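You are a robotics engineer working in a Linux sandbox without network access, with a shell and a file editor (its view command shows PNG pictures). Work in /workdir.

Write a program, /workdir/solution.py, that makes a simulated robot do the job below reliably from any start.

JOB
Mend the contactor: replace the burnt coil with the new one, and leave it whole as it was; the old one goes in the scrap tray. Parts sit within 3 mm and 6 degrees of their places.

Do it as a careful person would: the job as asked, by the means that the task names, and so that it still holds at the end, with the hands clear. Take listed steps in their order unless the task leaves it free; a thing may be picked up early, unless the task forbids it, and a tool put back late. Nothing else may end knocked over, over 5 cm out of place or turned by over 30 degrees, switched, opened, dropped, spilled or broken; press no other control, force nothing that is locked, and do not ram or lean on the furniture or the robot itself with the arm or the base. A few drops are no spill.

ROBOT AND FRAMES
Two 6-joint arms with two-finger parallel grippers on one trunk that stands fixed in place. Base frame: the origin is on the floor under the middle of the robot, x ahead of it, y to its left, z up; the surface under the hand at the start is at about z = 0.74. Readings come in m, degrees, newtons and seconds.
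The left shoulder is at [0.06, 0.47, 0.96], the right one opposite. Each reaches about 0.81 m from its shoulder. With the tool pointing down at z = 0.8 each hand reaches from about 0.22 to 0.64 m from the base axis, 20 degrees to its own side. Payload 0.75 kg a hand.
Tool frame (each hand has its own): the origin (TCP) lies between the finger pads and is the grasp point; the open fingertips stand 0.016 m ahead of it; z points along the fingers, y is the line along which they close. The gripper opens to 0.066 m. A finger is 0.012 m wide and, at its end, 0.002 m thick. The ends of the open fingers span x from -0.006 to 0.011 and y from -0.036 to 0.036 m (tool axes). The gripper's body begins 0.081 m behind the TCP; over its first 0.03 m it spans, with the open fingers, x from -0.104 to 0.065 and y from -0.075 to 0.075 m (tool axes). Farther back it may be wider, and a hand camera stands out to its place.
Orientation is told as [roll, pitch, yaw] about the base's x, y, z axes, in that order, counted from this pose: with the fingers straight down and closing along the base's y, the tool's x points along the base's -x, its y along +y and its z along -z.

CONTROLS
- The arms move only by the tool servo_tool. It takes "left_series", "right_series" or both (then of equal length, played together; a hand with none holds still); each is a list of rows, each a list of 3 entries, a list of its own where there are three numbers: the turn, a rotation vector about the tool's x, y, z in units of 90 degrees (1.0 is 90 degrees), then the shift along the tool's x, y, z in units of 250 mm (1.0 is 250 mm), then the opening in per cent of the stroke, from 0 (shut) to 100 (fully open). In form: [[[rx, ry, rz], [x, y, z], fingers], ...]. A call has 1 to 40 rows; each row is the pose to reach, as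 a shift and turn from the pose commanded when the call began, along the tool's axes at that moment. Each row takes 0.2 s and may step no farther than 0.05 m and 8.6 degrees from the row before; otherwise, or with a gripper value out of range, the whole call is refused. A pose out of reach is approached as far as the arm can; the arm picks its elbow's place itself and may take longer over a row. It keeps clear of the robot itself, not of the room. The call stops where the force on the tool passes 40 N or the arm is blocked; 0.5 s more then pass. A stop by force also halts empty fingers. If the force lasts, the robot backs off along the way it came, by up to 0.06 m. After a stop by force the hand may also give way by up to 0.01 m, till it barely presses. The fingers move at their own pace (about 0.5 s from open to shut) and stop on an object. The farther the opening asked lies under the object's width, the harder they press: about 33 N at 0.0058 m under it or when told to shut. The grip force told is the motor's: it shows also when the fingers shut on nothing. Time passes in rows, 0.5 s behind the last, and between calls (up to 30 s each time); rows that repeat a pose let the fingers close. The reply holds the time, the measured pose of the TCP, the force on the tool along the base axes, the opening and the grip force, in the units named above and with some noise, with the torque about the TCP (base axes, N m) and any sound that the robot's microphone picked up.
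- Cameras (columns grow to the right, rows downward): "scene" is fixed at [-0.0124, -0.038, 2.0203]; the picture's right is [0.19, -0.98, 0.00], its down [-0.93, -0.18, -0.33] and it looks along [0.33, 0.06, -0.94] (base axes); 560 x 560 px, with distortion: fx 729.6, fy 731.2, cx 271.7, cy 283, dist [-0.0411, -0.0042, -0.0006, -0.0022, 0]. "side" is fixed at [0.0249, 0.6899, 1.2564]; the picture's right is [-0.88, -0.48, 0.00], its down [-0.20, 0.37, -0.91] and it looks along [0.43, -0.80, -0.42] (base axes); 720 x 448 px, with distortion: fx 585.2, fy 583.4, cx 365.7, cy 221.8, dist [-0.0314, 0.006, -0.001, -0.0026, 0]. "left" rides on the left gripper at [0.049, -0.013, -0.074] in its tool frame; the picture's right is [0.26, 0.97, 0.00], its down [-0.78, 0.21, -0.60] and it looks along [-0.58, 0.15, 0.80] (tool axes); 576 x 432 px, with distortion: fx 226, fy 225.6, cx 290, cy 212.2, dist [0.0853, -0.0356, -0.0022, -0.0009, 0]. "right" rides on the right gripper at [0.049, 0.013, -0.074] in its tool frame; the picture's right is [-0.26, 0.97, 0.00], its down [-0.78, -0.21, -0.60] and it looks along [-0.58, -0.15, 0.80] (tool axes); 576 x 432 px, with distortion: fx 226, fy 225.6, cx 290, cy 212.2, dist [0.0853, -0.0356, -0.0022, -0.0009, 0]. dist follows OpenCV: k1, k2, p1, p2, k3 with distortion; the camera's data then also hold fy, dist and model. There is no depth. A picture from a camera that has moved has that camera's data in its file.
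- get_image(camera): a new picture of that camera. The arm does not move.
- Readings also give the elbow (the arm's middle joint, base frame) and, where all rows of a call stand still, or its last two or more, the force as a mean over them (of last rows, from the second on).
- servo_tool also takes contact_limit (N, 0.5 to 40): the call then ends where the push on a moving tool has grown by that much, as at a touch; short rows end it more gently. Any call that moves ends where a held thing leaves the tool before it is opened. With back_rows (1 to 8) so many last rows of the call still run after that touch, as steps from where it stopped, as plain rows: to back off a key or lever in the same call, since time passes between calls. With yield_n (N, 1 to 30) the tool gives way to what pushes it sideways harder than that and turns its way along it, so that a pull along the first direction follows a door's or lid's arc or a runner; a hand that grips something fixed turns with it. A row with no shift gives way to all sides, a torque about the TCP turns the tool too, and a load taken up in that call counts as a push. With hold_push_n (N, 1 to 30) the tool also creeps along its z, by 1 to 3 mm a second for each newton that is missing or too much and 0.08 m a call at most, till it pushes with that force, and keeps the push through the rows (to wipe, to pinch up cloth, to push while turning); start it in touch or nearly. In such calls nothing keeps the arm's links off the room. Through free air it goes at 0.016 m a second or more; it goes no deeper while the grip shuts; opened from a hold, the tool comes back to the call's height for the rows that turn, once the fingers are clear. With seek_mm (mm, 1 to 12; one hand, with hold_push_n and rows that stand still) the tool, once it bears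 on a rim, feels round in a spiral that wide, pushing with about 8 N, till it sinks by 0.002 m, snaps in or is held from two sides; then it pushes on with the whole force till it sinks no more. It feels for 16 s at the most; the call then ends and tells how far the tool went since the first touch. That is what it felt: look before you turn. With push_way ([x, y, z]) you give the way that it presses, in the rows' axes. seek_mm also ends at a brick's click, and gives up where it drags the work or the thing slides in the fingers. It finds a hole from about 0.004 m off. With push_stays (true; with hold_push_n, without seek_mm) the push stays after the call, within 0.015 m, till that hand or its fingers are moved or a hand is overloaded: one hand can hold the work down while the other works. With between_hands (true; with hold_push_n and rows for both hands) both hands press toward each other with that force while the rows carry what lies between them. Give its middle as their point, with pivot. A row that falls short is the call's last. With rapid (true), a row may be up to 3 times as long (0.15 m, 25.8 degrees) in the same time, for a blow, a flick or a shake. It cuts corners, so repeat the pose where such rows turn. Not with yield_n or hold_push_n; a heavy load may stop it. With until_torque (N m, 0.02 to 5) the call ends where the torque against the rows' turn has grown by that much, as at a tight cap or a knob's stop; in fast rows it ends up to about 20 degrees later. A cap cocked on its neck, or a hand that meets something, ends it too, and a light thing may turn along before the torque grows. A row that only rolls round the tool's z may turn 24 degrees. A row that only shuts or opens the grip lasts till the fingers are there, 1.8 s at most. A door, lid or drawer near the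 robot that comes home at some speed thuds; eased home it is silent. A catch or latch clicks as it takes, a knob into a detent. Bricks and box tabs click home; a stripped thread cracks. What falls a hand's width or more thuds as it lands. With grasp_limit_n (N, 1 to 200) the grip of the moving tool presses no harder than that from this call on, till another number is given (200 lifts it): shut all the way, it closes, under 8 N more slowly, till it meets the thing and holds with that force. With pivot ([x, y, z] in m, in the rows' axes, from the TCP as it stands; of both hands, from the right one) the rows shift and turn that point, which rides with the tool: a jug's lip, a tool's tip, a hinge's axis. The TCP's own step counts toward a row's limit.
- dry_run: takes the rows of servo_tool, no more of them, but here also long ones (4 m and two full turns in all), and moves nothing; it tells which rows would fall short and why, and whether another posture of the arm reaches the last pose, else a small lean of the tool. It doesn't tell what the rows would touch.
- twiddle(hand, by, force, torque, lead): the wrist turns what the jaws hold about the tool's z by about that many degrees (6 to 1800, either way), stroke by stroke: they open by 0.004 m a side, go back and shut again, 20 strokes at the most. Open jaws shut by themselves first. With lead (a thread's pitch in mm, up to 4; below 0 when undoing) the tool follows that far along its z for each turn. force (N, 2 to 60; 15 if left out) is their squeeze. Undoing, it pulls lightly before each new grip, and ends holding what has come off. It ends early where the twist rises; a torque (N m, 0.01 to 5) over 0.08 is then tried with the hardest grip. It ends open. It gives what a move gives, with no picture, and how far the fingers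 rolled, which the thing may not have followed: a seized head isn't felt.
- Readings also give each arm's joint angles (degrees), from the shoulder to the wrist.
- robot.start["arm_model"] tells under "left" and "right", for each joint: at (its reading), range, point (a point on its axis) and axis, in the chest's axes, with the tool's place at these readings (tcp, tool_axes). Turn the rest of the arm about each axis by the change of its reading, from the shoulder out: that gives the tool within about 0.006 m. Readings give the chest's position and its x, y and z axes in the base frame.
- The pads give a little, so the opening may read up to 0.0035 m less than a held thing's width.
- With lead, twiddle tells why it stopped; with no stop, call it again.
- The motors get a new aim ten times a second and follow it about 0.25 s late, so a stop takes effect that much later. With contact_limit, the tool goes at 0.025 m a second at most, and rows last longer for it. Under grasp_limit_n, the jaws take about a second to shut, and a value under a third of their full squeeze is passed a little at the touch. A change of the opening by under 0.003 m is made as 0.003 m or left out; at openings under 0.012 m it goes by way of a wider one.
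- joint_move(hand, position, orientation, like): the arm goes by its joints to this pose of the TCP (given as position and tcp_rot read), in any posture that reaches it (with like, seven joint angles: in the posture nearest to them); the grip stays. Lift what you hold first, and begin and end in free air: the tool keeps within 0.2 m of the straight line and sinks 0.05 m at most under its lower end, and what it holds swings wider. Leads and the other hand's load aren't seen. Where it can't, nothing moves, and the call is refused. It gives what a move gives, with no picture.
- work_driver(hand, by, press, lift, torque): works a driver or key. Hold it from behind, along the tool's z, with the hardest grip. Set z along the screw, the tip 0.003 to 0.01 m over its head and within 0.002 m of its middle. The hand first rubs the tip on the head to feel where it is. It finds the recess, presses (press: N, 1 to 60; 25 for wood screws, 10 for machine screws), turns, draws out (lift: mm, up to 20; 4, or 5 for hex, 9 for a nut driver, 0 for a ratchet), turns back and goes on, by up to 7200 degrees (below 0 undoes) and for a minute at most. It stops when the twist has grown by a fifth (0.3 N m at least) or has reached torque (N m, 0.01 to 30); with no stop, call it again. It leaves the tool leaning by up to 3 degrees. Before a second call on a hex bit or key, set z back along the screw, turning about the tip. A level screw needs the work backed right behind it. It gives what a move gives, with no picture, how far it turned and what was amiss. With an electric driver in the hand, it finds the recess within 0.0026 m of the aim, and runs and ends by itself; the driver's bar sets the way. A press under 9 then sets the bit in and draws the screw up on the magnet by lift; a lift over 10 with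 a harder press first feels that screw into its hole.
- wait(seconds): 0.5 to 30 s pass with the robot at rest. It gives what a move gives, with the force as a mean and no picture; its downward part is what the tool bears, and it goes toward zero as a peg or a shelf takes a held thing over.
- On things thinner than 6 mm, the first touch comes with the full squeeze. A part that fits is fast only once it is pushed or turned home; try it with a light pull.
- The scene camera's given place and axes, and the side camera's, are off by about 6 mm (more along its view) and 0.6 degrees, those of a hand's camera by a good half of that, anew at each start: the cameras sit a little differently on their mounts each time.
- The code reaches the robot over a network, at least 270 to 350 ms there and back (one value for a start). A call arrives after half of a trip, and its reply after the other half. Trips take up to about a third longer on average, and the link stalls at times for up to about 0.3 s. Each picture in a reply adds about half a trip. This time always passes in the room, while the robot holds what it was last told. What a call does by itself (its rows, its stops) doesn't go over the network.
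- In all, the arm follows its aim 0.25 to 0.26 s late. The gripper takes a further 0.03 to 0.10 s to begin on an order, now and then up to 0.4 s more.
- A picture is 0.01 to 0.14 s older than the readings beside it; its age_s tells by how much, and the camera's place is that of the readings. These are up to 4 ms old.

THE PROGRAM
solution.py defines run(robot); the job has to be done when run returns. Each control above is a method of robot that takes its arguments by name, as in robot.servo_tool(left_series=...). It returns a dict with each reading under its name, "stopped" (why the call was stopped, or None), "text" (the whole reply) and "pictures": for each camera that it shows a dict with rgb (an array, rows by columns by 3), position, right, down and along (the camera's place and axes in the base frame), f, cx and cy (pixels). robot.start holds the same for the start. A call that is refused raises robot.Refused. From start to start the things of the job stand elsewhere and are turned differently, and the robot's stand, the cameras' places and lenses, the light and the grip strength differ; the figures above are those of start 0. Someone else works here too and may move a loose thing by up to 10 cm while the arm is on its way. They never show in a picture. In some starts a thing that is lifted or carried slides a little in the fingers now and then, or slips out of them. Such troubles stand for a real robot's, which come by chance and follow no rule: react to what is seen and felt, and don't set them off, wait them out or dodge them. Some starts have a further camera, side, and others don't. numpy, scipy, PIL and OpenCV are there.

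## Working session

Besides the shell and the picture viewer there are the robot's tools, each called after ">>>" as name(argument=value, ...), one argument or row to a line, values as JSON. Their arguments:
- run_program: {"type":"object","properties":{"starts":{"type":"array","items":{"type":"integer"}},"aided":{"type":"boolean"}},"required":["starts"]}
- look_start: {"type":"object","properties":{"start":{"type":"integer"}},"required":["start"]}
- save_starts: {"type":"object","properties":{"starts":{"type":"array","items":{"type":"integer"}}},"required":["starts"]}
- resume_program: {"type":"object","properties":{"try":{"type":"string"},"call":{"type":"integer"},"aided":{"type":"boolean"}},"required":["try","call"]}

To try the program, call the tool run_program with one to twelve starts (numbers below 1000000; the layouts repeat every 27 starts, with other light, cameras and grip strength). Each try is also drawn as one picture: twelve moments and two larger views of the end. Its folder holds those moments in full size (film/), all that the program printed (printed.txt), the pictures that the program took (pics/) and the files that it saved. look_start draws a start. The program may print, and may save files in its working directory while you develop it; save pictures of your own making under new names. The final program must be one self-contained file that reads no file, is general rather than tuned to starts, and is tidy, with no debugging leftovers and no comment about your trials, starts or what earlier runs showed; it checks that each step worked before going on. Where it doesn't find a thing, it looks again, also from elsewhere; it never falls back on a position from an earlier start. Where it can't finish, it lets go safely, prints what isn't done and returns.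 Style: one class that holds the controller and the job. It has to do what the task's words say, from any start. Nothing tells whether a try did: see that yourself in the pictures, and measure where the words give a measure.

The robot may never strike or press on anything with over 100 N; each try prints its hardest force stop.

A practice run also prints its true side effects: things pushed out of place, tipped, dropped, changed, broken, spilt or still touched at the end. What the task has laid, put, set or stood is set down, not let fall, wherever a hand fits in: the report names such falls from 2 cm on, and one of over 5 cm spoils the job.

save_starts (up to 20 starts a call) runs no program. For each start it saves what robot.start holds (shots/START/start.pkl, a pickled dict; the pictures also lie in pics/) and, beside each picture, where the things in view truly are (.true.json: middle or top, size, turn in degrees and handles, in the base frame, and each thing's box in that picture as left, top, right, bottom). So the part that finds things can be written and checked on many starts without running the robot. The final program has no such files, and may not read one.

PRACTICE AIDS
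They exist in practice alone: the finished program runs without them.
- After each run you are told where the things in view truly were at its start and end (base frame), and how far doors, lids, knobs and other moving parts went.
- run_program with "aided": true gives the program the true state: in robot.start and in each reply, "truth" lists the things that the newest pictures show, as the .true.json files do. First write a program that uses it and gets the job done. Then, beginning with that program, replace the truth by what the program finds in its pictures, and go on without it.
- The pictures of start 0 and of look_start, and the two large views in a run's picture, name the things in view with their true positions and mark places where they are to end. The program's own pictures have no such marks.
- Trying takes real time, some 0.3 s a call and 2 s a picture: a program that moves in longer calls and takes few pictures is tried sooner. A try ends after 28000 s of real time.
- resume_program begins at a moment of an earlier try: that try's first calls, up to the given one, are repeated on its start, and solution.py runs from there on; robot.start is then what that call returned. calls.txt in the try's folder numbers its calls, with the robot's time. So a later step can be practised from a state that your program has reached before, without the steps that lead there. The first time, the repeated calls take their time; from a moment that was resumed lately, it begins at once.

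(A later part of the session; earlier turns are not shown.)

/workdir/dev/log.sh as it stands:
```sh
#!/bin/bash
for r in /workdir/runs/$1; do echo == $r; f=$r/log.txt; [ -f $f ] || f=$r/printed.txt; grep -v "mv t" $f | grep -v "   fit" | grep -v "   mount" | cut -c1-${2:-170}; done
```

>>> run_program(
  starts=[6,7,8,9,10,11,13,22],
)

```text
start 6: the program ran to its end; ended at 412 s after 255 calls; force stops 0; side effects: none; picture: runs/015_start6/film.png
truly, at the start (base frame, m): new coil middle [0.476, 0.073, 0.755], turned 66.0 degrees; arc cover middle [0.35, 0.045, 0.809], turned -90.0 degrees; burnt coil middle [0.35, 0.045, 0.767], turned -90.0 degrees; scrap tray top [0.355, -0.17, 0.744], turned -90.0 degrees; scrap tray middle [0.355, -0.17, 0.755], turned -90.0 degrees; blue plug middle [0.275, -0.371, 0.746], turned -90.0 degrees; black plug middle [0.315, -0.383, 0.746], turned -90.0 degrees; leaflet middle [0.63, -0.017, 0.873], turned -92.0 degrees; brown plug middle [0.235, -0.371, 0.746], turned -90.0 degrees; green plug middle [0.195, -0.383, 0.746], turned -90.0 degrees
truly, at the end (base frame, m): new coil middle [0.351, 0.044, 0.767], turned -90.0 degrees; arc cover middle [0.35, 0.045, 0.809], turned -90.0 degrees; burnt coil middle [0.357, -0.165, 0.759], turned -105.0 degrees; scrap tray top [0.356, -0.169, 0.744], turned -90.0 degrees; black plug middle [0.315, -0.383, 0.746], turned -90.0 degrees; blue plug middle [0.275, -0.371, 0.746], turned -90.0 degrees; brown plug middle [0.235, -0.371, 0.746], turned -90.0 degrees; green plug middle [0.195, -0.383, 0.746], turned -90.0 degrees; wiring chart middle [0.649, -0.47, 0.873], turned -90.0 degrees; scrap tray middle [0.356, -0.169, 0.755], turned -90.0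 degrees
  t=403 call 251 HEARD snap STOP None F=[1.2, -4.1, 25.0] w=0.0
END t 412.1 calls 255 pics 47 cpu 55

start 7: the program ran to its end; ended at 121 s after 80 calls; force stops 2, the hardest at 49 N; side effects: ct armature is still touched; picture: runs/015_start7/film.png
truly, at the start (base frame, m): new coil middle [0.491, 0.188, 0.755], turned 89.0 degrees; arc cover middle [0.4, 0.145, 0.809], turned -90.0 degrees; burnt coil middle [0.4, 0.145, 0.767], turned -90.0 degrees; scrap tray top [0.405, -0.07, 0.744], turned -90.0 degrees; scrap tray middle [0.405, -0.07, 0.755], turned -90.0 degrees; blue plug middle [0.325, -0.271, 0.746], turned -90.0 degrees; brown plug middle [0.285, -0.271, 0.746], turned -90.0 degrees; black plug middle [0.365, -0.283, 0.746], turned -90.0 degrees; green plug middle [0.245, -0.283, 0.746], turned -90.0 degrees; grey plug middle [0.205, -0.295, 0.746], turned -90.0 degrees; leaflet middle [0.676, 0.122, 0.873], turned -103.0 degrees
truly, at the end (base frame, m): new coil middle [0.491, 0.188, 0.755], turned 89.0 degrees; iron armature middle [0.284, 0.291, 0.748], turned -90.0 degrees; contact carrier middle [0.285, 0.146, 0.75], turned -90.0 degrees; arc cover middle [0.387, 0.331, 0.757], turned -90.0 degrees; burnt coil middle [0.4, 0.145, 0.767], turned -90.0 degrees; scrap tray top [0.405, -0.07, 0.744], turned -90.0 degrees; black plug middle [0.365, -0.283, 0.746], turned -90.0 degrees; blue plug middle [0.325, -0.271, 0.746], turned -90.0 degrees; brown plug middle [0.285, -0.271, 0.746], turned -90.0 degrees; green plug middle [0.245, -0.283, 0.746], turned -90.0 degrees; grey plug middle [0.205, -0.295, 0.746], turned -90.0 degrees; scrap tray middle [0.405, -0.07, 0.755], turned -90.0 degrees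; wiring chart middle [0.699, -0.37, 0.873], turned -90.0 degrees; leaflet middle [0.676, 0.122, 0.873], turned -103.0 degrees
Moving the armature: stopped in row 1 (left hand): the force on the tool passed its limit 
CRASH Traceback (most recent call last):
    def bring(s, *a): snap(s, 'bring', *a); return Mender.bring(s, *a)
    def recover(s, *a): snap(s, 'recover'); return Mender.recover(s, *a)
END t 120.5 calls 80 pics 13 cpu 20

start 8: the program ran to its end; ended at 414 s after 269 calls; force stops 0; side effects: none; picture: runs/015_start8/film.png
truly, at the start (base frame, m): new coil middle [0.314, -0.069, 0.755], turned 100.0 degrees; arc cover middle [0.4, 0.045, 0.809], turned -90.0 degrees; burnt coil middle [0.4, 0.045, 0.767], turned -90.0 degrees; scrap tray top [0.405, -0.17, 0.744], turned -90.0 degrees; scrap tray middle [0.405, -0.17, 0.755], turned -90.0 degrees; blue plug middle [0.325, -0.371, 0.746], turned -90.0 degrees; brown plug middle [0.285, -0.371, 0.746], turned -90.0 degrees; black plug middle [0.365, -0.383, 0.746], turned -90.0 degrees; green plug middle [0.245, -0.383, 0.746], turned -90.0 degrees; grey plug middle [0.205, -0.395, 0.746], turned -90.0 degrees; leaflet middle [0.717, 0.089, 0.873], turned -89.0 degrees
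truly, at the end (base frame, m): new coil middle [0.401, 0.045, 0.767], turned -90.0 degrees; arc cover middle [0.4, 0.045, 0.809], turned -90.0 degrees; burnt coil middle [0.405, -0.17, 0.759], turned -120.0 degrees; scrap tray top [0.406, -0.169, 0.744], turned -90.0 degrees; black plug middle [0.365, -0.383, 0.746], turned -90.0 degrees; blue plug middle [0.325, -0.371, 0.746], turned -90.0 degrees; brown plug middle [0.285, -0.371, 0.746], turned -90.0 degrees; green plug middle [0.245, -0.383, 0.746], turned -90.0 degrees; grey plug middle [0.205, -0.395, 0.746], turned -90.0 degrees; scrap tray middle [0.406, -0.169, 0.755], turned -90.0 degrees; wiring chart middle [0.699, -0.47, 0.873], turned -90.0 degrees
  t=404 call 265 HEARD snap STOP None F=[1.1, 0.9, 27.2] w=0.0
END t 413.5 calls 269 pics 46 cpu 52

start 9: the program ran to its end; ended at 356 s after 237 calls; force stops 0; side effects: none; picture: runs/015_start9/film.png
truly, at the start (base frame, m): new coil middle [0.291, -0.033, 0.755], turned -134.0 degrees; arc cover middle [0.45, 0.095, 0.809], turned -90.0 degrees; burnt coil middle [0.45, 0.095, 0.767], turned -90.0 degrees; scrap tray top [0.319, -0.144, 0.744], turned -1.0 degrees; scrap tray middle [0.319, -0.144, 0.755], turned -1.0 degrees; brown plug middle [0.335, -0.321, 0.746], turned -90.0 degrees; blue plug middle [0.375, -0.321, 0.746], turned -90.0 degrees; green plug middle [0.295, -0.333, 0.746], turned -90.0 degrees; black plug middle [0.415, -0.333, 0.746], turned -90.0 degrees; grey plug middle [0.255, -0.345, 0.746], turned -90.0 degrees; leaflet middle [0.643, 0.019, 0.873], turned -90.0 degrees
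truly, at the end (base frame, m): new coil middle [0.451, 0.094, 0.767], turned -90.0 degrees; arc cover middle [0.45, 0.095, 0.809], turned -90.0 degrees; burnt coil middle [0.32, -0.142, 0.759], turned -137.0 degrees; scrap tray top [0.319, -0.143, 0.744], turned -1.0 degrees; green plug middle [0.295, -0.333, 0.746], turned -90.0 degrees; grey plug middle [0.255, -0.345, 0.746], turned -90.0 degrees; brown plug middle [0.335, -0.321, 0.746], turned -90.0 degrees; blue plug middle [0.375, -0.321, 0.746], turned -90.0 degrees; black plug middle [0.415, -0.333, 0.746], turned -90.0 degrees; scrap tray middle [0.319, -0.143, 0.755], turned -1.0 degrees; wiring chart middle [0.749, -0.42, 0.873], turned -90.0 degrees
  t=347 call 233 HEARD snap STOP None F=[0.7, -1.0, 21.2] w=0.0
END t 355.5 calls 237 pics 45 cpu 50

start 10: the program ran to its end; ended at 458 s after 288 calls; force stops 0; side effects: none; picture: runs/015_start10/film.png
truly, at the start (base frame, m): new coil middle [0.329, 0.025, 0.755], turned 70.0 degrees; arc cover middle [0.5, 0.145, 0.809], turned -90.0 degrees; burnt coil middle [0.5, 0.145, 0.767], turned -90.0 degrees; scrap tray top [0.487, 0.009, 0.744], turned -84.0 degrees; scrap tray middle [0.487, 0.009, 0.755], turned -84.0 degrees; brown plug middle [0.385, -0.271, 0.746], turned -90.0 degrees; green plug middle [0.345, -0.283, 0.746], turned -90.0 degrees; blue plug middle [0.425, -0.271, 0.746], turned -90.0 degrees; grey plug middle [0.305, -0.295, 0.746], turned -90.0 degrees; black plug middle [0.465, -0.283, 0.746], turned -90.0 degrees
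truly, at the end (base frame, m): new coil middle [0.501, 0.145, 0.767], turned -90.0 degrees; arc cover middle [0.5, 0.145, 0.809], turned -90.0 degrees; burnt coil middle [0.488, 0.004, 0.759], turned -54.0 degrees; scrap tray top [0.487, 0.009, 0.744], turned -84.0 degrees; grey plug middle [0.305, -0.295, 0.746], turned -90.0 degrees; green plug middle [0.345, -0.283, 0.746], turned -90.0 degrees; brown plug middle [0.385, -0.271, 0.746], turned -90.0 degrees; blue plug middle [0.425, -0.271, 0.746], turned -90.0 degrees; black plug middle [0.465, -0.283, 0.746], turned -90.0 degrees
Moving the new coil: the new coil is not where it was expected.
  t=449 call 284 HEARD snap STOP None F=[-2.2, -0.3, 20.6] w=0.0
END t 457.7 calls 288 pics 52 cpu 64

start 11: the program ran to its end; ended at 496 s after 296 calls; force stops 0; side effects: none; picture: runs/015_start11/film.png
truly, at the start (base frame, m): new coil middle [0.322, -0.048, 0.755], turned 125.0 degrees; arc cover middle [0.5, 0.095, 0.809], turned -90.0 degrees; burnt coil middle [0.5, 0.095, 0.767], turned -90.0 degrees; scrap tray top [0.493, -0.067, 0.744], turned -106.0 degrees; scrap tray middle [0.493, -0.067, 0.755], turned -106.0 degrees; brown plug middle [0.385, -0.321, 0.746], turned -90.0 degrees; green plug middle [0.345, -0.333, 0.746], turned -90.0 degrees; blue plug middle [0.425, -0.321, 0.746], turned -90.0 degrees; grey plug middle [0.305, -0.345, 0.746], turned -90.0 degrees; black plug middle [0.465, -0.333, 0.746], turned -90.0 degrees; leaflet middle [0.775, 0.054, 0.873], turned -89.0 degrees
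truly, at the end (base frame, m): new coil middle [0.5, 0.095, 0.767], turned -90.0 degrees; arc cover middle [0.5, 0.095, 0.809], turned -90.0 degrees; burnt coil middle [0.493, -0.066, 0.759], turned -46.0 degrees; scrap tray top [0.493, -0.067, 0.744], turned -106.0 degrees; grey plug middle [0.305, -0.345, 0.746], turned -90.0 degrees; green plug middle [0.345, -0.333, 0.746], turned -90.0 degrees; brown plug middle [0.385, -0.321, 0.746], turned -90.0 degrees; blue plug middle [0.425, -0.321, 0.746], turned -90.0 degrees; black plug middle [0.465, -0.333, 0.746], turned -90.0 degrees
  t=486 call 292 HEARD snap STOP None F=[-3.2, 5.1, 17.6] w=0.0
END t 495.9 calls 296 pics 52 cpu 65

start 13: the program ran to its end; ended at 511 s after 330 calls; force stops 0; side effects: none; picture: runs/015_start13/film.png
truly, at the start (base frame, m): new coil middle [0.414, 0.008, 0.755], turned 75.0 degrees; arc cover middle [0.55, 0.195, 0.809], turned -90.0 degrees; burnt coil middle [0.55, 0.195, 0.767], turned -90.0 degrees; scrap tray top [0.542, 0.047, 0.744], turned 68.0 degrees; scrap tray middle [0.542, 0.047, 0.755], turned 68.0 degrees; brown plug middle [0.435, -0.221, 0.746], turned -90.0 degrees; green plug middle [0.395, -0.233, 0.746], turned -90.0 degrees; grey plug middle [0.355, -0.245, 0.746], turned -90.0 degrees; blue plug middle [0.475, -0.221, 0.746], turned -90.0 degrees; black plug middle [0.515, -0.233, 0.746], turned -90.0 degrees
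truly, at the end (base frame, m): new coil middle [0.551, 0.195, 0.767], turned -90.0 degrees; arc cover middle [0.55, 0.195, 0.809], turned -90.0 degrees; burnt coil middle [0.539, 0.046, 0.759], turned -37.0 degrees; scrap tray top [0.542, 0.047, 0.744], turned 68.0 degrees; grey plug middle [0.355, -0.245, 0.746], turned -90.0 degrees; green plug middle [0.395, -0.233, 0.746], turned -90.0 degrees; brown plug middle [0.435, -0.221, 0.746], turned -90.0 degrees; blue plug middle [0.475, -0.221, 0.746], turned -90.0 degrees; black plug middle [0.515, -0.233, 0.746], turned -90.0 degrees
Moving the cover: the cover does not snap in.
  t=502 call 326 HEARD snap STOP None F=[-5.6, 5.0, 19.1] w=0.0
END t 510.6 calls 330 pics 58 cpu 70

start 22: the program ran to its end; ended at 416 s after 269 calls; force stops 0; side effects: none; picture: runs/015_start22/film.png
truly, at the start (base frame, m): new coil middle [0.557, -0.105, 0.755], turned -175.0 degrees; arc cover middle [0.4, 0.045, 0.809], turned -90.0 degrees; burnt coil middle [0.4, 0.045, 0.767], turned -90.0 degrees; scrap tray top [0.374, -0.089, 0.744], turned -89.0 degrees; scrap tray middle [0.374, -0.089, 0.755], turned -89.0 degrees; blue plug middle [0.325, -0.371, 0.746], turned -90.0 degrees; brown plug middle [0.285, -0.371, 0.746], turned -90.0 degrees; black plug middle [0.365, -0.383, 0.746], turned -90.0 degrees; green plug middle [0.245, -0.383, 0.746], turned -90.0 degrees; grey plug middle [0.205, -0.395, 0.746], turned -90.0 degrees
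truly, at the end (base frame, m): new coil middle [0.4, 0.046, 0.767], turned -89.0 degrees; arc cover middle [0.4, 0.045, 0.809], turned -90.0 degrees; burnt coil middle [0.374, -0.088, 0.759], turned -134.0 degrees; scrap tray top [0.375, -0.088, 0.744], turned -89.0 degrees; black plug middle [0.365, -0.383, 0.746], turned -90.0 degrees; blue plug middle [0.325, -0.371, 0.746], turned -90.0 degrees; brown plug middle [0.285, -0.371, 0.746], turned -90.0 degrees; green plug middle [0.245, -0.383, 0.746], turned -90.0 degrees; grey plug middle [0.205, -0.395, 0.746], turned -90.0 degrees; wiring chart middle [0.699, -0.47, 0.873], turned -90.0 degrees
  t=406 call 265 HEARD snap STOP None F=[0.1, 0.4, 20.8] w=0.0
END t 415.5 calls 269 pics 51 cpu 63
```

```bash
cd /workdir; tail -50 runs/015_start7/log.txt | cut -c1-210
```

```text
  File "solution.py", line 670, in command
    raise RuntimeError(trouble)
RuntimeError: stopped in row 1 (left hand): the force on the tool passed its limit at 40 N (the readings are from after the stop); the commanded pose is now the measured one

During handling of the above exception, another exception occurred:

Traceback (most recent call last):
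  File "solution.py", line 1242, in run
    try: m.mend()
         ~~~~~~^^
  File "solution.py", line 1153, in mend
    if not self.bring(name, where):
           ~~~~~~~~~~^^^^^^^^^^^^^
  File "solution.py", line 1196, in bring
    def bring(s, *a): snap(s, 'bring', *a); return Mender.bring(s, *a)
                                                   ~~~~~~~~~~~~^^^^^^^
  File "solution.py", line 1147, in bring
    self.recover()
    ~~~~~~~~~~~~^^
  File "solution.py", line 1198, in recover
    def recover(s, *a): snap(s, 'recover'); return Mender.recover(s, *a)
                                                   ~~~~~~~~~~~~~~^^^^^^^
  File "solution.py", line 1122, in recover
    self.set_down(arm, spots[costs.argmin()], False)
    ~~~~~~~~~~~~~^^^^^^^^^^^^^^^^^^^^^^^^^^^^^^^^^^^
  File "solution.py", line 1040, in set_down
    if not self.descend(arm, raised(tool, -24 * MM), 4 * MM):
           ~~~~~~~~~~~~^^^^^^^^^^^^^^^^^^^^^^^^^^^^^^^^^^^^^
  File "solution.py", line 1229, in descend
    r = Mender.descend(s, arm, goal, *a)
  File "solution.py", line 720, in descend
    self.nudge(arm, raised(goal, level), free=False)
    ~~~~~~~~~~^^^^^^^^^^^^^^^^^^^^^^^^^^^^^^^^^^^^^^
  File "solution.py", line 705, in nudge
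    self.follow(arm, [arm.angles + steps[best]], free)
    ~~~~~~~~~~~^^^^^^^^^^^^^^^^^^^^^^^^^^^^^^^^^^^^^^^
  File "solution.py", line 1201, in follow
    try: Mender.follow(s, arm, path, free)
         ~~~~~~~~~~~~~^^^^^^^^^^^^^^^^^^^^
  File "solution.py", line 681, in follow
    self.command(arm, aims[1:])
    ~~~~~~~~~~~~^^^^^^^^^^^^^^^
  File "solution.py", line 1207, in command
    try: Mender.command(s, arm, aims)
         ~~~~~~~~~~~~~~^^^^^^^^^^^^^^
  File "solution.py", line 670, in command
    raise RuntimeError(trouble)
RuntimeError: stopped in row 1 (left hand): the force on the tool passed its limit at 49 N (the readings are from after the stop); the commanded pose is now the measured one

END t 120.5 calls 80 pics 13 cpu 20
```

```bash
cd /workdir && dev/log.sh '015_start*' 140 | grep -E "==|entered|sunk|SEATED|Moving|moved|snap" | cut -c1-110
```

```text
== /workdir/runs/015_start10
  t=151 p16 grip moved [-1.52 -0.04 -0.07] [ 0.12 -0.2  -0.09]
Moving the new coil: the new coil is not where it was expected.
  t=256 p26 grip moved [-1.03  1.17  0.4 ] [-0.04 -0.29  0.08]
  t=277 p29 entered [-1.02  0.43 30.27] [0.53 0.22 0.1 ]
  t=287 sunk True [ 0.08 -0.77  0.57] [ 0.37  0.15 -0.12]
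  t=293 SEATED? new coil [ 0.45 -0.58  0.2 ] [-0.    0.01 -0.03]
  t=309 p33 grip moved [ 1.09  0.87 -1.81] [-0.09  0.33 -0.29]
  t=325 p36 entered [-2.64  0.39  8.25] [ 0.44  0.54 -0.24]
  t=334 sunk True [ 0.45 -1.04 -0.85] [ 0.25  0.49 -0.17]
  t=340 SEATED? armature [ 0.74 -0.45  0.06] [-0.    0.01  0.05]
  t=380 p44 entered [-0.45  0.74  4.09] [-0.11  0.17  0.04]
  t=383 sunk True [ 0.59 -0.24  0.7 ] [-0.51  0.02  0.03]
  t=389 SEATED? carrier [ 0.59 -0.04  0.11] [-0.01  0.    0.07]
  t=422 p50 entered [ 1.33 -0.84  6.2 ] [ 0.21 -0.47  0.3 ]
  t=428 sunk True [0.6  0.21 2.21] [-0.07  0.48 -0.  ]
  t=433 SEATED? cover [ 0.39 -0.78  0.67] [ 0.01 -0.01  0.05]
  t=449 call 284 HEARD snap STOP None F=[-2.2, -0.3, 20.6] w=0.0
== /workdir/runs/015_start11
  t=110 p11 grip moved [0.01 0.19 0.95] [-0.76 -2.98  0.27]
  t=297 p29 entered [ 0.72 -0.83 32.55] [-0.33 -0.02  0.18]
  t=314 sunk True [ 0.31 -0.37  0.99] [ 0.42  0.75 -0.26]
  t=320 SEATED? new coil [ 0.39 -0.5   0.16] [0.   0.01 0.06]
  t=363 p37 entered [-0.05  0.09 11.86] [ 0.5   0.12 -0.17]
  t=374 sunk True [ 0.48 -0.62 -1.07] [-0.37  0.12 -0.03]
  t=380 SEATED? armature [ 0.61 -0.41 -0.04] [ 0.    0.   -0.01]
  t=409 p43 entered [-0.64  0.22  6.55] [ 0.89  1.06 -0.4 ]
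  t=416 sunk True [ 0.82 -2.84  0.73] [-0.31 -0.19 -0.13]
  t=422 SEATED? carrier [ 0.74 -2.1   0.28] [0.02 0.   0.09]
  t=466 p50 entered [-0.51  0.34  2.85] [0.34 0.1  0.14]
  t=468 sunk True [0.53 0.12 1.87] [0.29 0.19 0.09]
  t=475 SEATED? cover [ 0.53 -0.58  1.02] [ 0.02 -0.   -0.08]
  t=486 call 292 HEARD snap STOP None F=[-3.2, 5.1, 17.6] w=0.0
== /workdir/runs/015_start13
  t=234 p25 entered [ 0.63  0.21 32.57] [ 0.46 -0.1   0.12]
  t=246 sunk True [ 0.78 -0.28  1.07] [ 0.47  0.36 -0.09]
  t=252 SEATED? new coil [ 0.44 -0.67  0.21] [0.   0.01 0.07]
  t=270 p29 grip moved [-0.43 -0.79 -1.23] [-0.16 -2.13 -0.56]
  t=274 p30 grip moved [ 0.6  -0.36 -1.39] [0.13 0.67 0.01]
  t=297 p34 entered [-0.53 -0.48  7.53] [ 0.57  1.31 -0.14]
  t=301 sunk True [-0.15 -0.53  0.73] [ 0.44  1.1  -0.2 ]
  t=306 SEATED? armature [ 0.8  -0.48  0.05] [ 0.    0.   -0.05]
  t=345 p41 entered [-0.66 -0.73  5.12] [0.23 0.39 0.64]
  t=348 sunk True [ 0.94 -1.68 -0.11] [ 0.39 -0.25 -0.07]
  t=354 SEATED? carrier [ 0.65 -2.    0.22] [ 0.01  0.01 -0.06]
  t=403 p49 entered [-0.88  1.48  2.74] [0.79 0.59 0.22]
  t=405 sunk True [0.26 0.95 2.24] [0.55 0.38 0.32]
  t=411 SEATED? cover [0.27 0.24 0.74] [ 0.01 -0.01 -0.14]
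Moving the cover: the cover does not snap in.
  t=477 p56 entered [0.45 0.15 5.21] [-0.66  0.02  0.14]
  t=482 sunk True [0.78 0.31 1.83] [-0.04  0.41  0.24]
  t=488 SEATED? cover [ 0.55 -0.64  0.85] [ 0.02 -0.    0.16]
  t=502 call 326 HEARD snap STOP None F=[-5.6, 5.0, 19.1] w=0.0
== /workdir/runs/015_start22
  t=236 p26 entered [-0.27 -1.08 29.78] [-1.19 -0.38 -0.32]
  t=245 sunk True [0.7  0.47 0.94] [0.2  0.51 0.15]
  t=251 SEATED? new coil [-0.43  0.33  0.2 ] [ 0.   -0.01  0.32]
  t=294 p34 entered [-1.72  1.49  8.69] [ 0.91  1.29 -0.6 ]
  t=298 sunk True [ 0.52 -0.96 -0.72] [ 0.39  1.1  -0.27]
  t=304 SEATED? armature [ 0.85 -0.38  0.03] [0.   0.   0.02]
  t=319 p38 grip moved [-1.38  1.11  0.1 ] [-0.06 -0.11  0.11]
  t=335 p41 entered [-0.62  0.61  2.43] [ 0.35  1.54 -0.19]
  t=338 sunk True [ 0.64 -2.16 -0.66] [-0.1   1.11 -0.41]
  t=344 SEATED? carrier [ 0.71 -1.98  0.25] [ 0.01  0.   -0.32]
  t=384 p49 entered [-0.61  1.03  4.36] [0.51 0.23 0.02]
  t=389 sunk True [0.32 0.86 1.44] [ 0.32  0.55 -0.52]
  t=395 SEATED? cover [0.29 0.11 0.63] [ 0.   -0.01 -0.09]
  t=406 call 265 HEARD snap STOP None F=[0.1, 0.4, 20.8] w=0.0
== /workdir/runs/015_start6
  t=229 p26 entered [-0.04 -0.5  32.24] [ 0.06 -0.09  0.05]
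  t=241 sunk True [ 0.45 -0.39  0.52] [ 0.61  0.1  -0.11]
  t=247 SEATED? new coil [ 0.51 -0.84  0.12] [-0.    0.01  0.14]
  t=270 p30 grip moved [-0.8   0.38  1.67] [-0.06 -1.49 -0.15]
  t=274 p31 grip moved [ 1.68  0.46 -0.51] [0.37 2.6  0.07]
  t=284 p32 entered [-1.27 -1.52  7.74] [-0.5   0.4  -0.36]
  t=288 sunk True [ 0.6  -0.21  0.86] [-0.24 -0.06  0.04]
  t=294 SEATED? armature [0.66 0.86 0.11] [-0.01  0.    0.12]
  t=326 p38 entered [-0.41  0.2   7.42] [ 1.73  1.54 -0.35]
  t=333 sunk True [ 0.44 -1.88 -0.02] [0.46 0.1  0.07]
  t=339 SEATED? carrier [ 0.62 -0.97  0.37] [0.   0.   0.11]
  t=376 p45 entered [-0.48  0.33  3.39] [-0.22  0.03 -0.14]
  t=384 sunk True [ 0.33 -0.18  2.8 ] [ 0.35  0.43 -0.09]
  t=390 SEATED? cover [0.37 0.02 0.48] [ 0.   -0.   -0.13]
  t=403 call 251 HEARD snap STOP None F=[1.2, -4.1, 25.0] w=0.0
== /workdir/runs/015_start7
Moving the armature: stopped in row 1 (left hand): the force on the tool passed its limit at 40 N (the reading
  t=112 p12 grip moved [ 1.07 -0.02 -6.7 ] [ 0.37  0.75 -0.08]
    self.set_down(arm, goal, final and where == "tray")
    def bring(s, *a): snap(s, 'bring', *a); return Mender.bring(s, *a)
    def recover(s, *a): snap(s, 'recover'); return Mender.recover(s, *a)
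== /workdir/runs/015_start8
  t=73 p7 grip moved [ 0.61 -0.75  3.53] [-0.11  0.63  0.16]
  t=104 p11 grip moved [-1.09  1.32 -1.81] [-0.13 -0.22  0.16]
  t=184 p19 grip moved [ 0.43  1.15 14.11] [-0.16  0.23 -0.17]
  t=241 p25 entered [-0.85  0.9  31.07] [ 0.28 -0.03 -0.03]
  t=250 sunk True [ 0.7  -0.72  0.38] [ 0.24  0.24 -0.  ]
  t=255 SEATED? new coil [ 0.52 -0.75  0.12] [-0.    0.01  0.1 ]
  t=288 p32 entered [-0.21 -1.41 10.31] [0.73 0.01 0.21]
  t=294 sunk True [ 0.63 -0.77  0.62] [0.34 0.16 0.04]
  t=299 SEATED? armature [ 0.79 -0.06  0.02] [-0.    0.   -0.07]
  t=332 p38 entered [0.16 2.18 4.38] [0.97 0.04 0.35]
  t=336 sunk True [ 1.25 -1.45 -0.51] [0.41 0.03 0.03]
  t=341 SEATED? carrier [ 0.5  -2.05  0.26] [ 0.   0.  -0.1]
  t=376 p44 entered [-0.11  0.07  3.81] [0.05 0.31 0.34]
  t=382 sunk True [ 0.21 -0.84  1.32] [ 0.04  0.   -0.3 ]
  t=387 SEATED? cover [ 0.17 -0.04  0.51] [ 0.01 -0.   -0.35]
  t=404 call 265 HEARD snap STOP None F=[1.1, 0.9, 27.2] w=0.0
== /workdir/runs/015_start9
  t=214 p25 entered [-0.65  0.87 29.65] [0.5  0.39 0.2 ]
  t=223 sunk True [ 0.14 -0.71  0.61] [-0.36  0.69 -0.26]
  t=228 SEATED? new coil [ 0.42 -0.55  0.21] [0.   0.01 0.08]
  t=252 p31 entered [ 1.4  -1.46 10.45] [ 0.09 -0.5  -0.13]
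  t=258 sunk True [ 0.59 -1.16 -0.05] [0.09 0.51 0.05]
  t=263 SEATED? armature [ 0.79 -0.51  0.03] [-0.    0.   -0.12]
  t=289 p37 entered [-0.03  0.82  7.  ] [ 0.98  0.38 -0.36]
  t=295 sunk True [ 0.87 -0.8  -0.89] [ 0.25  0.16 -0.19]
  t=300 SEATED? carrier [ 0.59 -0.94  0.14] [ 0.    0.   -0.18]
  t=328 p43 entered [-0.06  0.91  3.02] [ 0.53  0.   -0.19]
  t=330 sunk True [0.61 0.15 1.86] [ 0.42 -0.13 -0.19]
  t=336 SEATED? cover [-0.06 -0.15  0.51] [ 0.   -0.01 -0.22]
  t=347 call 233 HEARD snap STOP None F=[0.7, -1.0, 21.2] w=0.0
```

```bash
cd /workdir && grep -n "PLAN armature" runs/015_start7/log.txt; awk '/PLAN armature/{f=1} f' runs/015_start7/log.txt | head -52 | cut -c1-200
```

```text
67:t=82 call 51 p9 PLAN armature->aside left final=True from [396.31 132.75 810.1 ] lean -0 span 0.479 roll 45 to [280.  277.5 764. ] lean -0 span 0.292 roll 50
t=82 call 51 p9 PLAN armature->aside left final=True from [396.31 132.75 810.1 ] lean -0 span 0.479 roll 45 to [280.  277.5 764. ] lean -0 span 0.292 roll 50
     mv t=86 travel n=9 z=133.0 e=[-0.68  1.05  2.91] want=[ 10.68   4.69 -24.77   1.32  20.97  10.02] miss=[ 0.04 -0.62  0.46 -0.02 -0.12  0.08] F=[-14.0, 10.9, -0.1]
   fit p9 ['base', 'armature', 'burnt coil'] s=0.79 n=1076 u=0.3 d=[-0.25 -1.01 -0.64] r=[-0.55 -0.03 -0.17]
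     mv t=90 glide n=5 z=89.0 e=[ 1.84 -1.25  1.94] want=[ 0.08  4.2   2.51 -0.45 -6.85  0.56] miss=[-0.06  0.07 -0.56  0.26  0.3  -0.46] F=[2.9, -1.7, 6.1]
     mv t=91 nudge n=1 z=85.7 e=[-2.02  1.14 -1.43] want=[0.   0.23 0.   0.   0.42 0.25] miss=[ 0.09 -0.01  0.35 -0.41  0.04  0.25] F=[-3.2, 2.0, 3.5]
     mv t=92 nudge n=1 z=84.8 e=[ 0.7   0.24 -0.82] want=[ 0.    0.    0.    0.   -0.62  0.  ] miss=[ 0.04  0.08  0.02  0.11 -0.2   0.1 ] F=[1.0, -1.5, 4.8]
   fit p10 ['base', 'armature', 'burnt coil'] s=0.76 n=1160 u=0.3 d=[ 0.43 -0.1   0.4 ] r=[-0.09 -0.04  0.14]
     mv t=94 nudge n=1 z=80.3 e=[-0.12 -0.4   0.14] want=[ 0.    0.51  0.    0.   -0.36 -0.25] miss=[-0.01 -0.04  0.04 -0.1  -0.1   0.25] F=[-1.2, 0.5, 5.5]
     mv t=95 nudge n=1 z=75.9 e=[ 1.39 -0.51  0.04] want=[ 0.    0.54  0.    0.   -0.34  0.  ] miss=[ 0.07 -0.04  0.05 -0.01 -0.45  0.  ] F=[0.7, -1.9, 5.9]
     mv t=96 nudge n=1 z=71.7 e=[-0.22  0.19  0.07] want=[0.   0.52 0.   0.   0.   0.  ] miss=[-0.   -0.03  0.04  0.    0.03 -0.3 ] F=[-3.2, 1.9, 3.7]
  t=96 descend touch=False e=[0.24 0.36 0.13] F=[-3.2, 1.9, 3.7]
  t=98 grip 19.4 F=[-8.8, 8.2, 4.1] skew=[ 0.05 -1.95 -2.96] off=[ -5.25 -13.19   1.83]
     mv t=101 travel n=12 z=39.3 e=[-1.29  0.85  0.3 ] want=[  5.33 -20.    46.38  -0.66 -26.24   6.48] miss=[ 0.02 -0.23  0.33 -0.12 -0.1   0.02] F=[1.3, -2.7, 4.0]
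   fit p11 ['armature'] s=0.28 n=172 u=0.4 d=[0.03 0.   0.02] r=[-0.01 -0.    0.  ]
   fit p11 ['armature'] s=0.73 n=196 u=1.3 d=[ 0.85 -0.87 -0.43] r=[ 0.14 -0.13 -0.04]
   fit p11 ['armature'] s=0.73 n=195 u=1.1 d=[ 0.86 -0.91 -0.49] r=[ 0.15 -0.26 -0.06]
     mv t=103 nudge n=1 z=34.8 e=[-1.72  1.52 -0.69] want=[ 0.    0.74  0.    0.   -0.78  0.  ] miss=[0.03 0.07 0.16 0.01 0.24 0.1 ] F=[-4.3, 2.7, 5.9]
     mv t=104 nudge n=1 z=31.3 e=[-0.24  1.01 -0.56] want=[ 0.    0.56  0.    0.   -1.16  0.  ] miss=[ 0.18  0.15 -0.06 -0.11  0.23  0.3 ] F=[-4.6, 2.5, 4.9]
     mv t=105 nudge n=1 z=27.1 e=[ 0.12  0.76 -0.93] want=[ 0.    0.64  0.   -0.44 -0.85  0.39] miss=[ 0.01  0.19 -0.01  0.34 -0.06 -0.39] F=[-3.8, 3.6, 4.9]
     mv t=106 nudge n=1 z=25.0 e=[0.01 0.76 0.72] want=[ 0.    0.55  0.   -0.43 -0.64  0.5 ] miss=[ 0.01 -0.15  0.01  0.34  0.24 -0.5 ] F=[-6.0, 5.1, 14.5]
     mv t=107 nudge n=1 z=24.8 e=[0.61 0.05 4.28] want=[ 0.    0.87  0.   -0.43 -0.99  0.61] miss=[-0.04 -0.81 -0.06  0.42  0.8  -0.61] F=[-8.5, 8.2, 26.7]
     mv t=108 nudge n=1 z=23.2 e=[ 1.7  -0.91  6.44] want=[ 0.    1.57  0.   -0.39 -1.45  0.56] miss=[-0.01 -1.24 -0.06  0.29  0.84 -0.46] F=[-10.9, 9.5, 33.0]
     mv t=109 nudge n=1 z=19.7 e=[ 2.49 -1.89  6.7 ] want=[ 0.    2.    0.   -0.33 -1.49  0.52] miss=[-0.07 -1.34  0.02  0.25  0.41 -0.52] F=[-7.2, 6.5, 30.1]
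  t=110 call 71 HEARD None STOP stopped in row 1 (left hand): the force on the tool passed its limit at 40 N (the readings are from after the stop); the commanded pose is now the measured one F=[2.0, 
     mv t=110 nudge n=1 z=18.1 e=[ 2.68 -2.12  8.85] want=[ 0.    2.06  0.   -0.2  -1.22  0.4 ] miss=[ 0.05 -1.75  0.01 -0.09  0.82 -0.3 ] F=[2.0, -4.6, 3.0]
Moving the armature: stopped in row 1 (left hand): the force on the tool passed its limit at 40 N (the readings are from after the stop); the commanded pose is now the measured one.
     mv t=112 travel n=4 z=39.5 e=[-0.39 -0.17  0.07] want=[-0.01 -4.09 -0.1   0.57  5.16 -0.21] miss=[-0.22 -0.06  0.08  0.38 -0.07 -0.39] F=[-1.5, 2.2, 1.1]
   fit p12 ['armature'] s=0.22 n=196 u=0.6 d=[0.04 0.04 0.  ] r=[ 0.   -0.   -0.01]
   fit p12 ['armature'] s=0.52 n=226 u=3.0 d=[ 0.67 -1.57  3.95] r=[-0.06 -0.04 -0.35]
   fit p12 ['armature'] s=0.73 n=208 u=1.4 d=[0.09 0.93 6.71] r=[0.75 0.37 0.07]
  t=112 p12 grip moved [ 1.07 -0.02 -6.7 ] [ 0.37  0.75 -0.08]
     mv t=114 nudge n=1 z=30.2 e=[ 2.01 -0.67  3.26] want=[ 0.    2.45  0.   -0.57 -2.53  0.47] miss=[ 0.02 -0.68  0.05  0.31 -0.04 -0.27] F=[1.2, -0.8, 6.0]
     mv t=115 nudge n=1 z=28.0 e=[ 1.65 -1.    0.85] want=[ 0.    0.61  0.   -0.31  0.    0.27] miss=[-0.07 -0.16 -0.03  0.28 -0.33 -0.17] F=[-3.4, 1.7, 3.5]
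     mv t=116 nudge n=1 z=25.3 e=[-0.24  0.5   0.19] want=[ 0.    0.58  0.   -0.2   0.    0.  ] miss=[ 0.05 -0.05  0.02  0.02  0.13  0.2 ] F=[-5.8, 2.8, 2.5]
     mv t=117 nudge n=1 z=21.8 e=[-0.72  0.08  1.18] want=[ 0.    0.91  0.   -0.2  -1.06  0.  ] miss=[ 0.05 -0.21 -0.02 -0.32  0.45  0.6 ] F=[-1.3, 0.3, 5.5]
     mv t=118 nudge n=1 z=18.5 e=[-0.03 -0.25  1.56] want=[ 0.    0.94  0.    0.2  -1.14 -0.3 ] miss=[ 0.07 -0.31  0.02 -0.31  0.25  0.6 ] F=[-3.4, 0.4, 10.4]
     mv t=119 nudge n=1 z=18.3 e=[ 0.9  -0.13  5.  ] want=[ 0.    1.01  0.    0.   -1.01 -0.29] miss=[ 0.01 -0.98 -0.01  0.3   0.79 -0.61] F=[-4.3, 4.0, 24.7]
  t=120 call 80 HEARD None STOP stopped in row 1 (left hand): the force on the tool passed its limit at 49 N (the readings are from after the stop); the commanded pose is now the measured one F=[5.4, 
     mv t=120 nudge n=1 z=18.2 e=[ 0.73 -0.11  8.59] want=[ 0.    1.7   0.   -0.46 -1.53  0.78] miss=[ 0.06 -1.75  0.14  0.18  1.31 -0.48] F=[5.4, -5.4, 3.2]
CRASH Traceback (most recent call last):
  File "solution.py", line 1144, in bring
    self.set_down(arm, goal, final and where == "tray")
    ~~~~~~~~~~~~~^^^^^^^^^^^^^^^^^^^^^^^^^^^^^^^^^^^^^^
  File "solution.py", line 1040, in set_down
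    if not self.descend(arm, raised(tool, -24 * MM), 4 * MM):
           ~~~~~~~~~~~~^^^^^^^^^^^^^^^^^^^^^^^^^^^^^^^^^^^^^
  File "solution.py", line 1229, in descend
    r = Mender.descend(s, arm, goal, *a)
  File "solution.py", line 720, in descend
    self.nudge(arm, raised(goal, level), free=False)
    ~~~~~~~~~~^^^^^^^^^^^^^^^^^^^^^^^^^^^^^^^^^^^^^^
  File "solution.py", line 705, in nudge
```

```bash
cd /workdir && awk '/PLAN cover->seat/{f=1} f' runs/015_start13/log.txt | awk '/SEATED/{f=1} f' | head -24 | cut -c1-200; grep -B12 -A10 "Moving" runs/015_start10/log.txt | cut -c1-200
```

```text
  t=411 SEATED? cover [0.27 0.24 0.74] [ 0.01 -0.01 -0.14]
  t=414 grip 0.0 F=[-4.4, 0.4, -6.8] skew=[-0.36 -2.94 -2.19] off=[-5.8   6.52  3.61]
     mv t=416 glide n=3 z=114.2 e=[ 2.51 -1.1   2.45] want=[-2.18  2.44 -1.19  0.02 -1.65 -1.56] miss=[-0.02  0.18 -0.82  0.08  0.24 -0.34] F=[-18.7, 9.5, 1.6]
     mv t=417 nudge n=1 z=110.2 e=[-0.22 -1.16 -1.62] want=[0.   0.23 0.   0.   0.6  0.  ] miss=[-0.17  0.26 -0.2   0.18  0.   -0.1 ] F=[-17.1, 7.7, 0.3]
     mv t=418 glide n=3 z=106.9 e=[ 4.61 -0.8   5.15] want=[ 0.19  0.05  1.65 -0.39 -2.14  0.82] miss=[ 0.27 -0.07 -0.77 -0.49 -0.07  0.28] F=[15.9, -7.9, 11.2]
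     mv t=420 glide n=3 z=106.9 e=[ 4.61 -0.8   8.15] want=[-0.27  0.29  0.94  0.45 -0.31 -0.17] miss=[ 0.22 -0.57 -0.42 -0.36 -0.28 -0.03] F=[16.9, -5.5, 12.6]
     mv t=421 glide n=4 z=106.9 e=[ 4.71 -0.9  11.15] want=[-0.22  0.8   0.59  0.32 -0.1   0.14] miss=[ 0.2  -0.86 -0.46 -0.29 -0.09 -0.04] F=[-6.3, 3.4, 11.2]
     mv t=423 glide n=4 z=106.7 e=[ 4.81 -0.9  13.95] want=[-0.2   1.1   0.61  0.25 -0.28  0.15] miss=[ 0.14 -1.12 -0.55 -0.07  0.16 -0.15] F=[9.6, -2.3, 15.7]
     mv t=425 glide n=5 z=106.6 e=[ 5.31 -1.3  16.85] want=[-0.14  1.36  0.7   0.03 -0.53  0.26] miss=[ 0.14 -1.44 -0.5  -0.13  0.12 -0.26] F=[-11.7, 6.6, 15.1]
     mv t=427 glide n=6 z=106.3 e=[ 6.51 -2.1  19.55] want=[-0.14  1.68  0.64  0.09 -0.49  0.38] miss=[ 0.11 -1.6  -0.71 -0.1   0.13 -0.18] F=[-0.8, 3.2, 19.0]
     mv t=429 glide n=6 z=106.5 e=[ 7.31 -2.4  22.75] want=[-0.11  1.85  0.84  0.05 -0.49  0.29] miss=[ 0.13 -1.87 -0.81 -0.14  0.23 -0.09] F=[-4.0, 4.0, 19.3]
     mv t=431 glide n=7 z=106.2 e=[ 8.41 -2.8  25.45] want=[-0.13  2.12  0.94  0.1  -0.59  0.2 ] miss=[ 0.14 -2.29 -0.49 -0.2  -0.27  0.  ] F=[-12.5, 8.3, 20.0]
     mv t=434 glide n=8 z=106.3 e=[ 8.41 -2.8  28.55] want=[-0.14  2.55  0.61  0.15 -0.09  0.11] miss=[ 0.17 -2.55 -0.61 -0.25  0.1   0.09] F=[-9.2, 6.1, 22.5]
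     mv t=437 glide n=4 z=127.3 e=[ 0.5 -0.7  0.5] want=[ 1.99 -2.3   0.17  0.79  5.67  0.5 ] miss=[-0.04  0.05 -0.18 -0.01  0.   -0.  ] F=[7.0, -3.8, -6.6]
Moving the cover: the cover does not snap in.
     mv t=441 glide n=4 z=158.5 e=[-1.3  0.5 -0.1] want=[ 0.   -1.66 -2.81  0.34  4.32 -1.21] miss=[-0.   -0.49  0.92 -0.03 -0.6  -0.19] F=[-1.3, 0.6, -8.8]
t=441 call 287 p51 PLAN cover->seat left final=True from [546.02 227.65 822.51] lean 20 span 0.518 roll 76 to [545.7  227.42 821.77] lean 20 span 0.518 roll 76
     mv t=443 travel n=4 z=141.9 e=[1.71 0.82 1.21] want=[ 2.8  -1.19  6.66 -5.61 -5.15  6.18] miss=[ 0.09 -0.2   0.13  0.1  -0.47 -0.08] F=[24.7, -9.9, -3.1]
   fit p51 ['base', 'new coil', 'armature', 'carrier', 'cover'] s=0.92 n=890 u=1.0 d=[-0.73 -0.99  1.71] r=[-0.82 -0.14 -0.04]
     mv t=446 glide n=3 z=117.2 e=[1.36 0.96 3.48] want=[-0.85  2.3   1.37 -1.42 -3.47  1.15] miss=[-0.02 -0.39 -0.07  0.53 -0.03 -0.15] F=[5.0, -1.2, 6.3]
     mv t=447 nudge n=1 z=114.7 e=[0.44 0.34 1.62] want=[ 0.    0.48  0.   -0.46  0.    0.  ] miss=[-0.01 -0.33  0.26  0.15 -0.31  0.1 ] F=[4.6, -0.7, 5.8]
   fit p52 ['base', 'new coil', 'armature', 'carrier', 'cover'] s=0.89 n=917 u=1.4 d=[0.89 0.01 2.61] r=[ 0.01 -0.25 -0.03]
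     mv t=450 nudge n=1 z=104.7 e=[-1.1  -0.2  -1.83] want=[ 0.    0.61  0.   -0.2  -0.33  0.29] miss=[-0.09  0.14  0.06  0.11  0.06 -0.19] F=[-8.8, 3.9, 4.2]
     mv t=451 nudge n=1 z=100.8 e=[ 0.21 -0.62  0.04] want=[ 0.    0.42  0.    0.   -0.56  0.27] miss=[-0.02  0.04 -0.05 -0.12 -0.06  0.03] F=[-0.8, 0.9, 4.8]
   fit p16 ['tray'] s=0.60 n=620 u=1.8 d=[ 1.82 -6.38  1.15] r=[-0.29 -4.02  1.41]
     mv t=155 glide n=2 z=39.0 e=[-0.74  2.79 -3.36] want=[-1.46 -1.43  4.24  4.35 -6.45 -4.91] miss=[ 0.11  0.05  0.48  0.03 -0.04  0.11] F=[18.6, -20.4, -8.5]
     mv t=156 nudge n=1 z=40.9 e=[-0.1  -0.45 -1.45] want=[ 0.   -0.26  0.   -0.39 -0.51  0.  ] miss=[-0.03  0.13  0.06 -0.01 -0.32 -0.1 ] F=[14.3, -15.9, -8.8]
     mv t=157 nudge n=1 z=38.8 e=[-0.57 -0.99  0.09] want=[0.  0.2 0.  0.  0.  0.3] miss=[-0.01 -0.    0.   -0.4  -0.13  0.2 ] F=[-7.4, 9.6, 5.1]
     mv t=158 nudge n=1 z=39.2 e=[ 0.21 -2.01  5.95] want=[ 0.    0.58  0.    0.6  -0.57 -0.42] miss=[-0.09 -0.49 -0.15 -0.09  0.24 -0.28] F=[-4.5, 5.5, 8.8]
     mv t=159 nudge n=1 z=39.0 e=[ 1.18 -3.19  9.57] want=[ 0.    0.95  0.    0.46 -0.48  0.  ] miss=[-0.05 -0.87  0.   -0.25 -0.1   0.1 ] F=[-7.5, 7.6, 11.7]
  t=159 descend touch=True e=[ 1.05 -3.11 28.64] F=[-7.5, 7.6, 11.7]
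     mv t=164 glide n=4 z=81.0 e=[ 2.2 -2.5  3.3] want=[ 0.   -3.64 -0.55 -0.29  4.18  0.42] miss=[-0.02  0.17 -0.85  0.09  0.14 -0.12] F=[0.1, 0.2, -8.1]
   fit p17 ['burnt coil'] s=0.85 n=310 u=2.4 d=[-1.45 -3.    3.19] r=[0.03 2.05 0.69]
t=165 call 103 p18 PLAN new coil->seat left final=True from [336.84  32.85 769.71] lean -5 span 0.529 roll 47 to [509.38 163.93 781.71] lean -5 span 0.534 roll -122
     mv t=170 travel n=9 z=88.6 e=[ 0.92 -0.11 -0.99] want=[-14.95  -5.36   5.91   7.18  27.28  38.61] miss=[ 0.09  0.07  0.06 -0.01 -0.3   0.09] F=[9.0, -18.4, -5.1]
   fit p18 ['new coil'] s=0.00 n=309 u=0.0 d=[-0.05 -0.15  0.01] r=[-0.01  0.    0.  ]
Moving the new coil: the new coil is not where it was expected.
     mv t=174 glide n=4 z=118.6 e=[-1.   1.2 -0.5] want=[ 0.   -2.19 -1.86 -0.17  3.98  0.77] miss=[-0.05 -0.46  0.96  0.06 -0.65 -0.17] F=[0.1, 0.7, -8.5]
     mv t=180 travel n=21 z=238.3 e=[-0.76 -1.05 -1.69] want=[ 56.29 -64.13  64.99  -5.67  -9.86 -50.91] miss=[ 0.03 -0.15  0.45 -0.38 -0.5  -0.19] F=[12.5, -3.4, 3.2]
   fit p19 ['new coil'] s=0.83 n=149 u=1.1 d=[ 5.09 -6.8   0.02] r=[0.   0.   2.73]
   fit p19 ['new coil'] s=0.83 n=149 u=3.3 d=[15.66 24.32 -0.01] r=[0.  0.  2.8]
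   fit p19 ['new coil'] s=0.83 n=149 u=3.1 d=[-17.98  20.24  -0.03] r=[0.  0.  2.7]
t=180 call 109 p20 PLAN new coil->seat right final=False from [338.81 -62.58 770.15] lean 5 span 0.501 roll -117 to [340.87 -19.68 770.15] lean 5 span 0.517 roll 41
     mv t=193 travel n=22 z=93.5 e=[-1.76  0.63  3.46] want=[  53.82   52.46  -43.31    4.38   -7.07 -115.9 ] miss=[ 0.17 -0.69  0.54  0.11 -0.3  -0.  ] F=[-8.8, -13.4, 2.0]
   mount right 0.94 [ 46.56  14.72 -72.57]
   fit p20 ['new coil'] s=0.83 n=322 u=2.0 d=[ -7.73 -18.25  -3.05] r=[-3.62 -1.57  0.11]
     mv t=196 glide n=5 z=60.3 e=[ 0.14 -0.18  2.6 ] want=[ 1.51  2.35  4.16 -3.66 -4.19  3.08] miss=[ 0.02 -0.22 -0.16 -0.13  0.48  0.02] F=[2.1, 0.9, 5.1]
```

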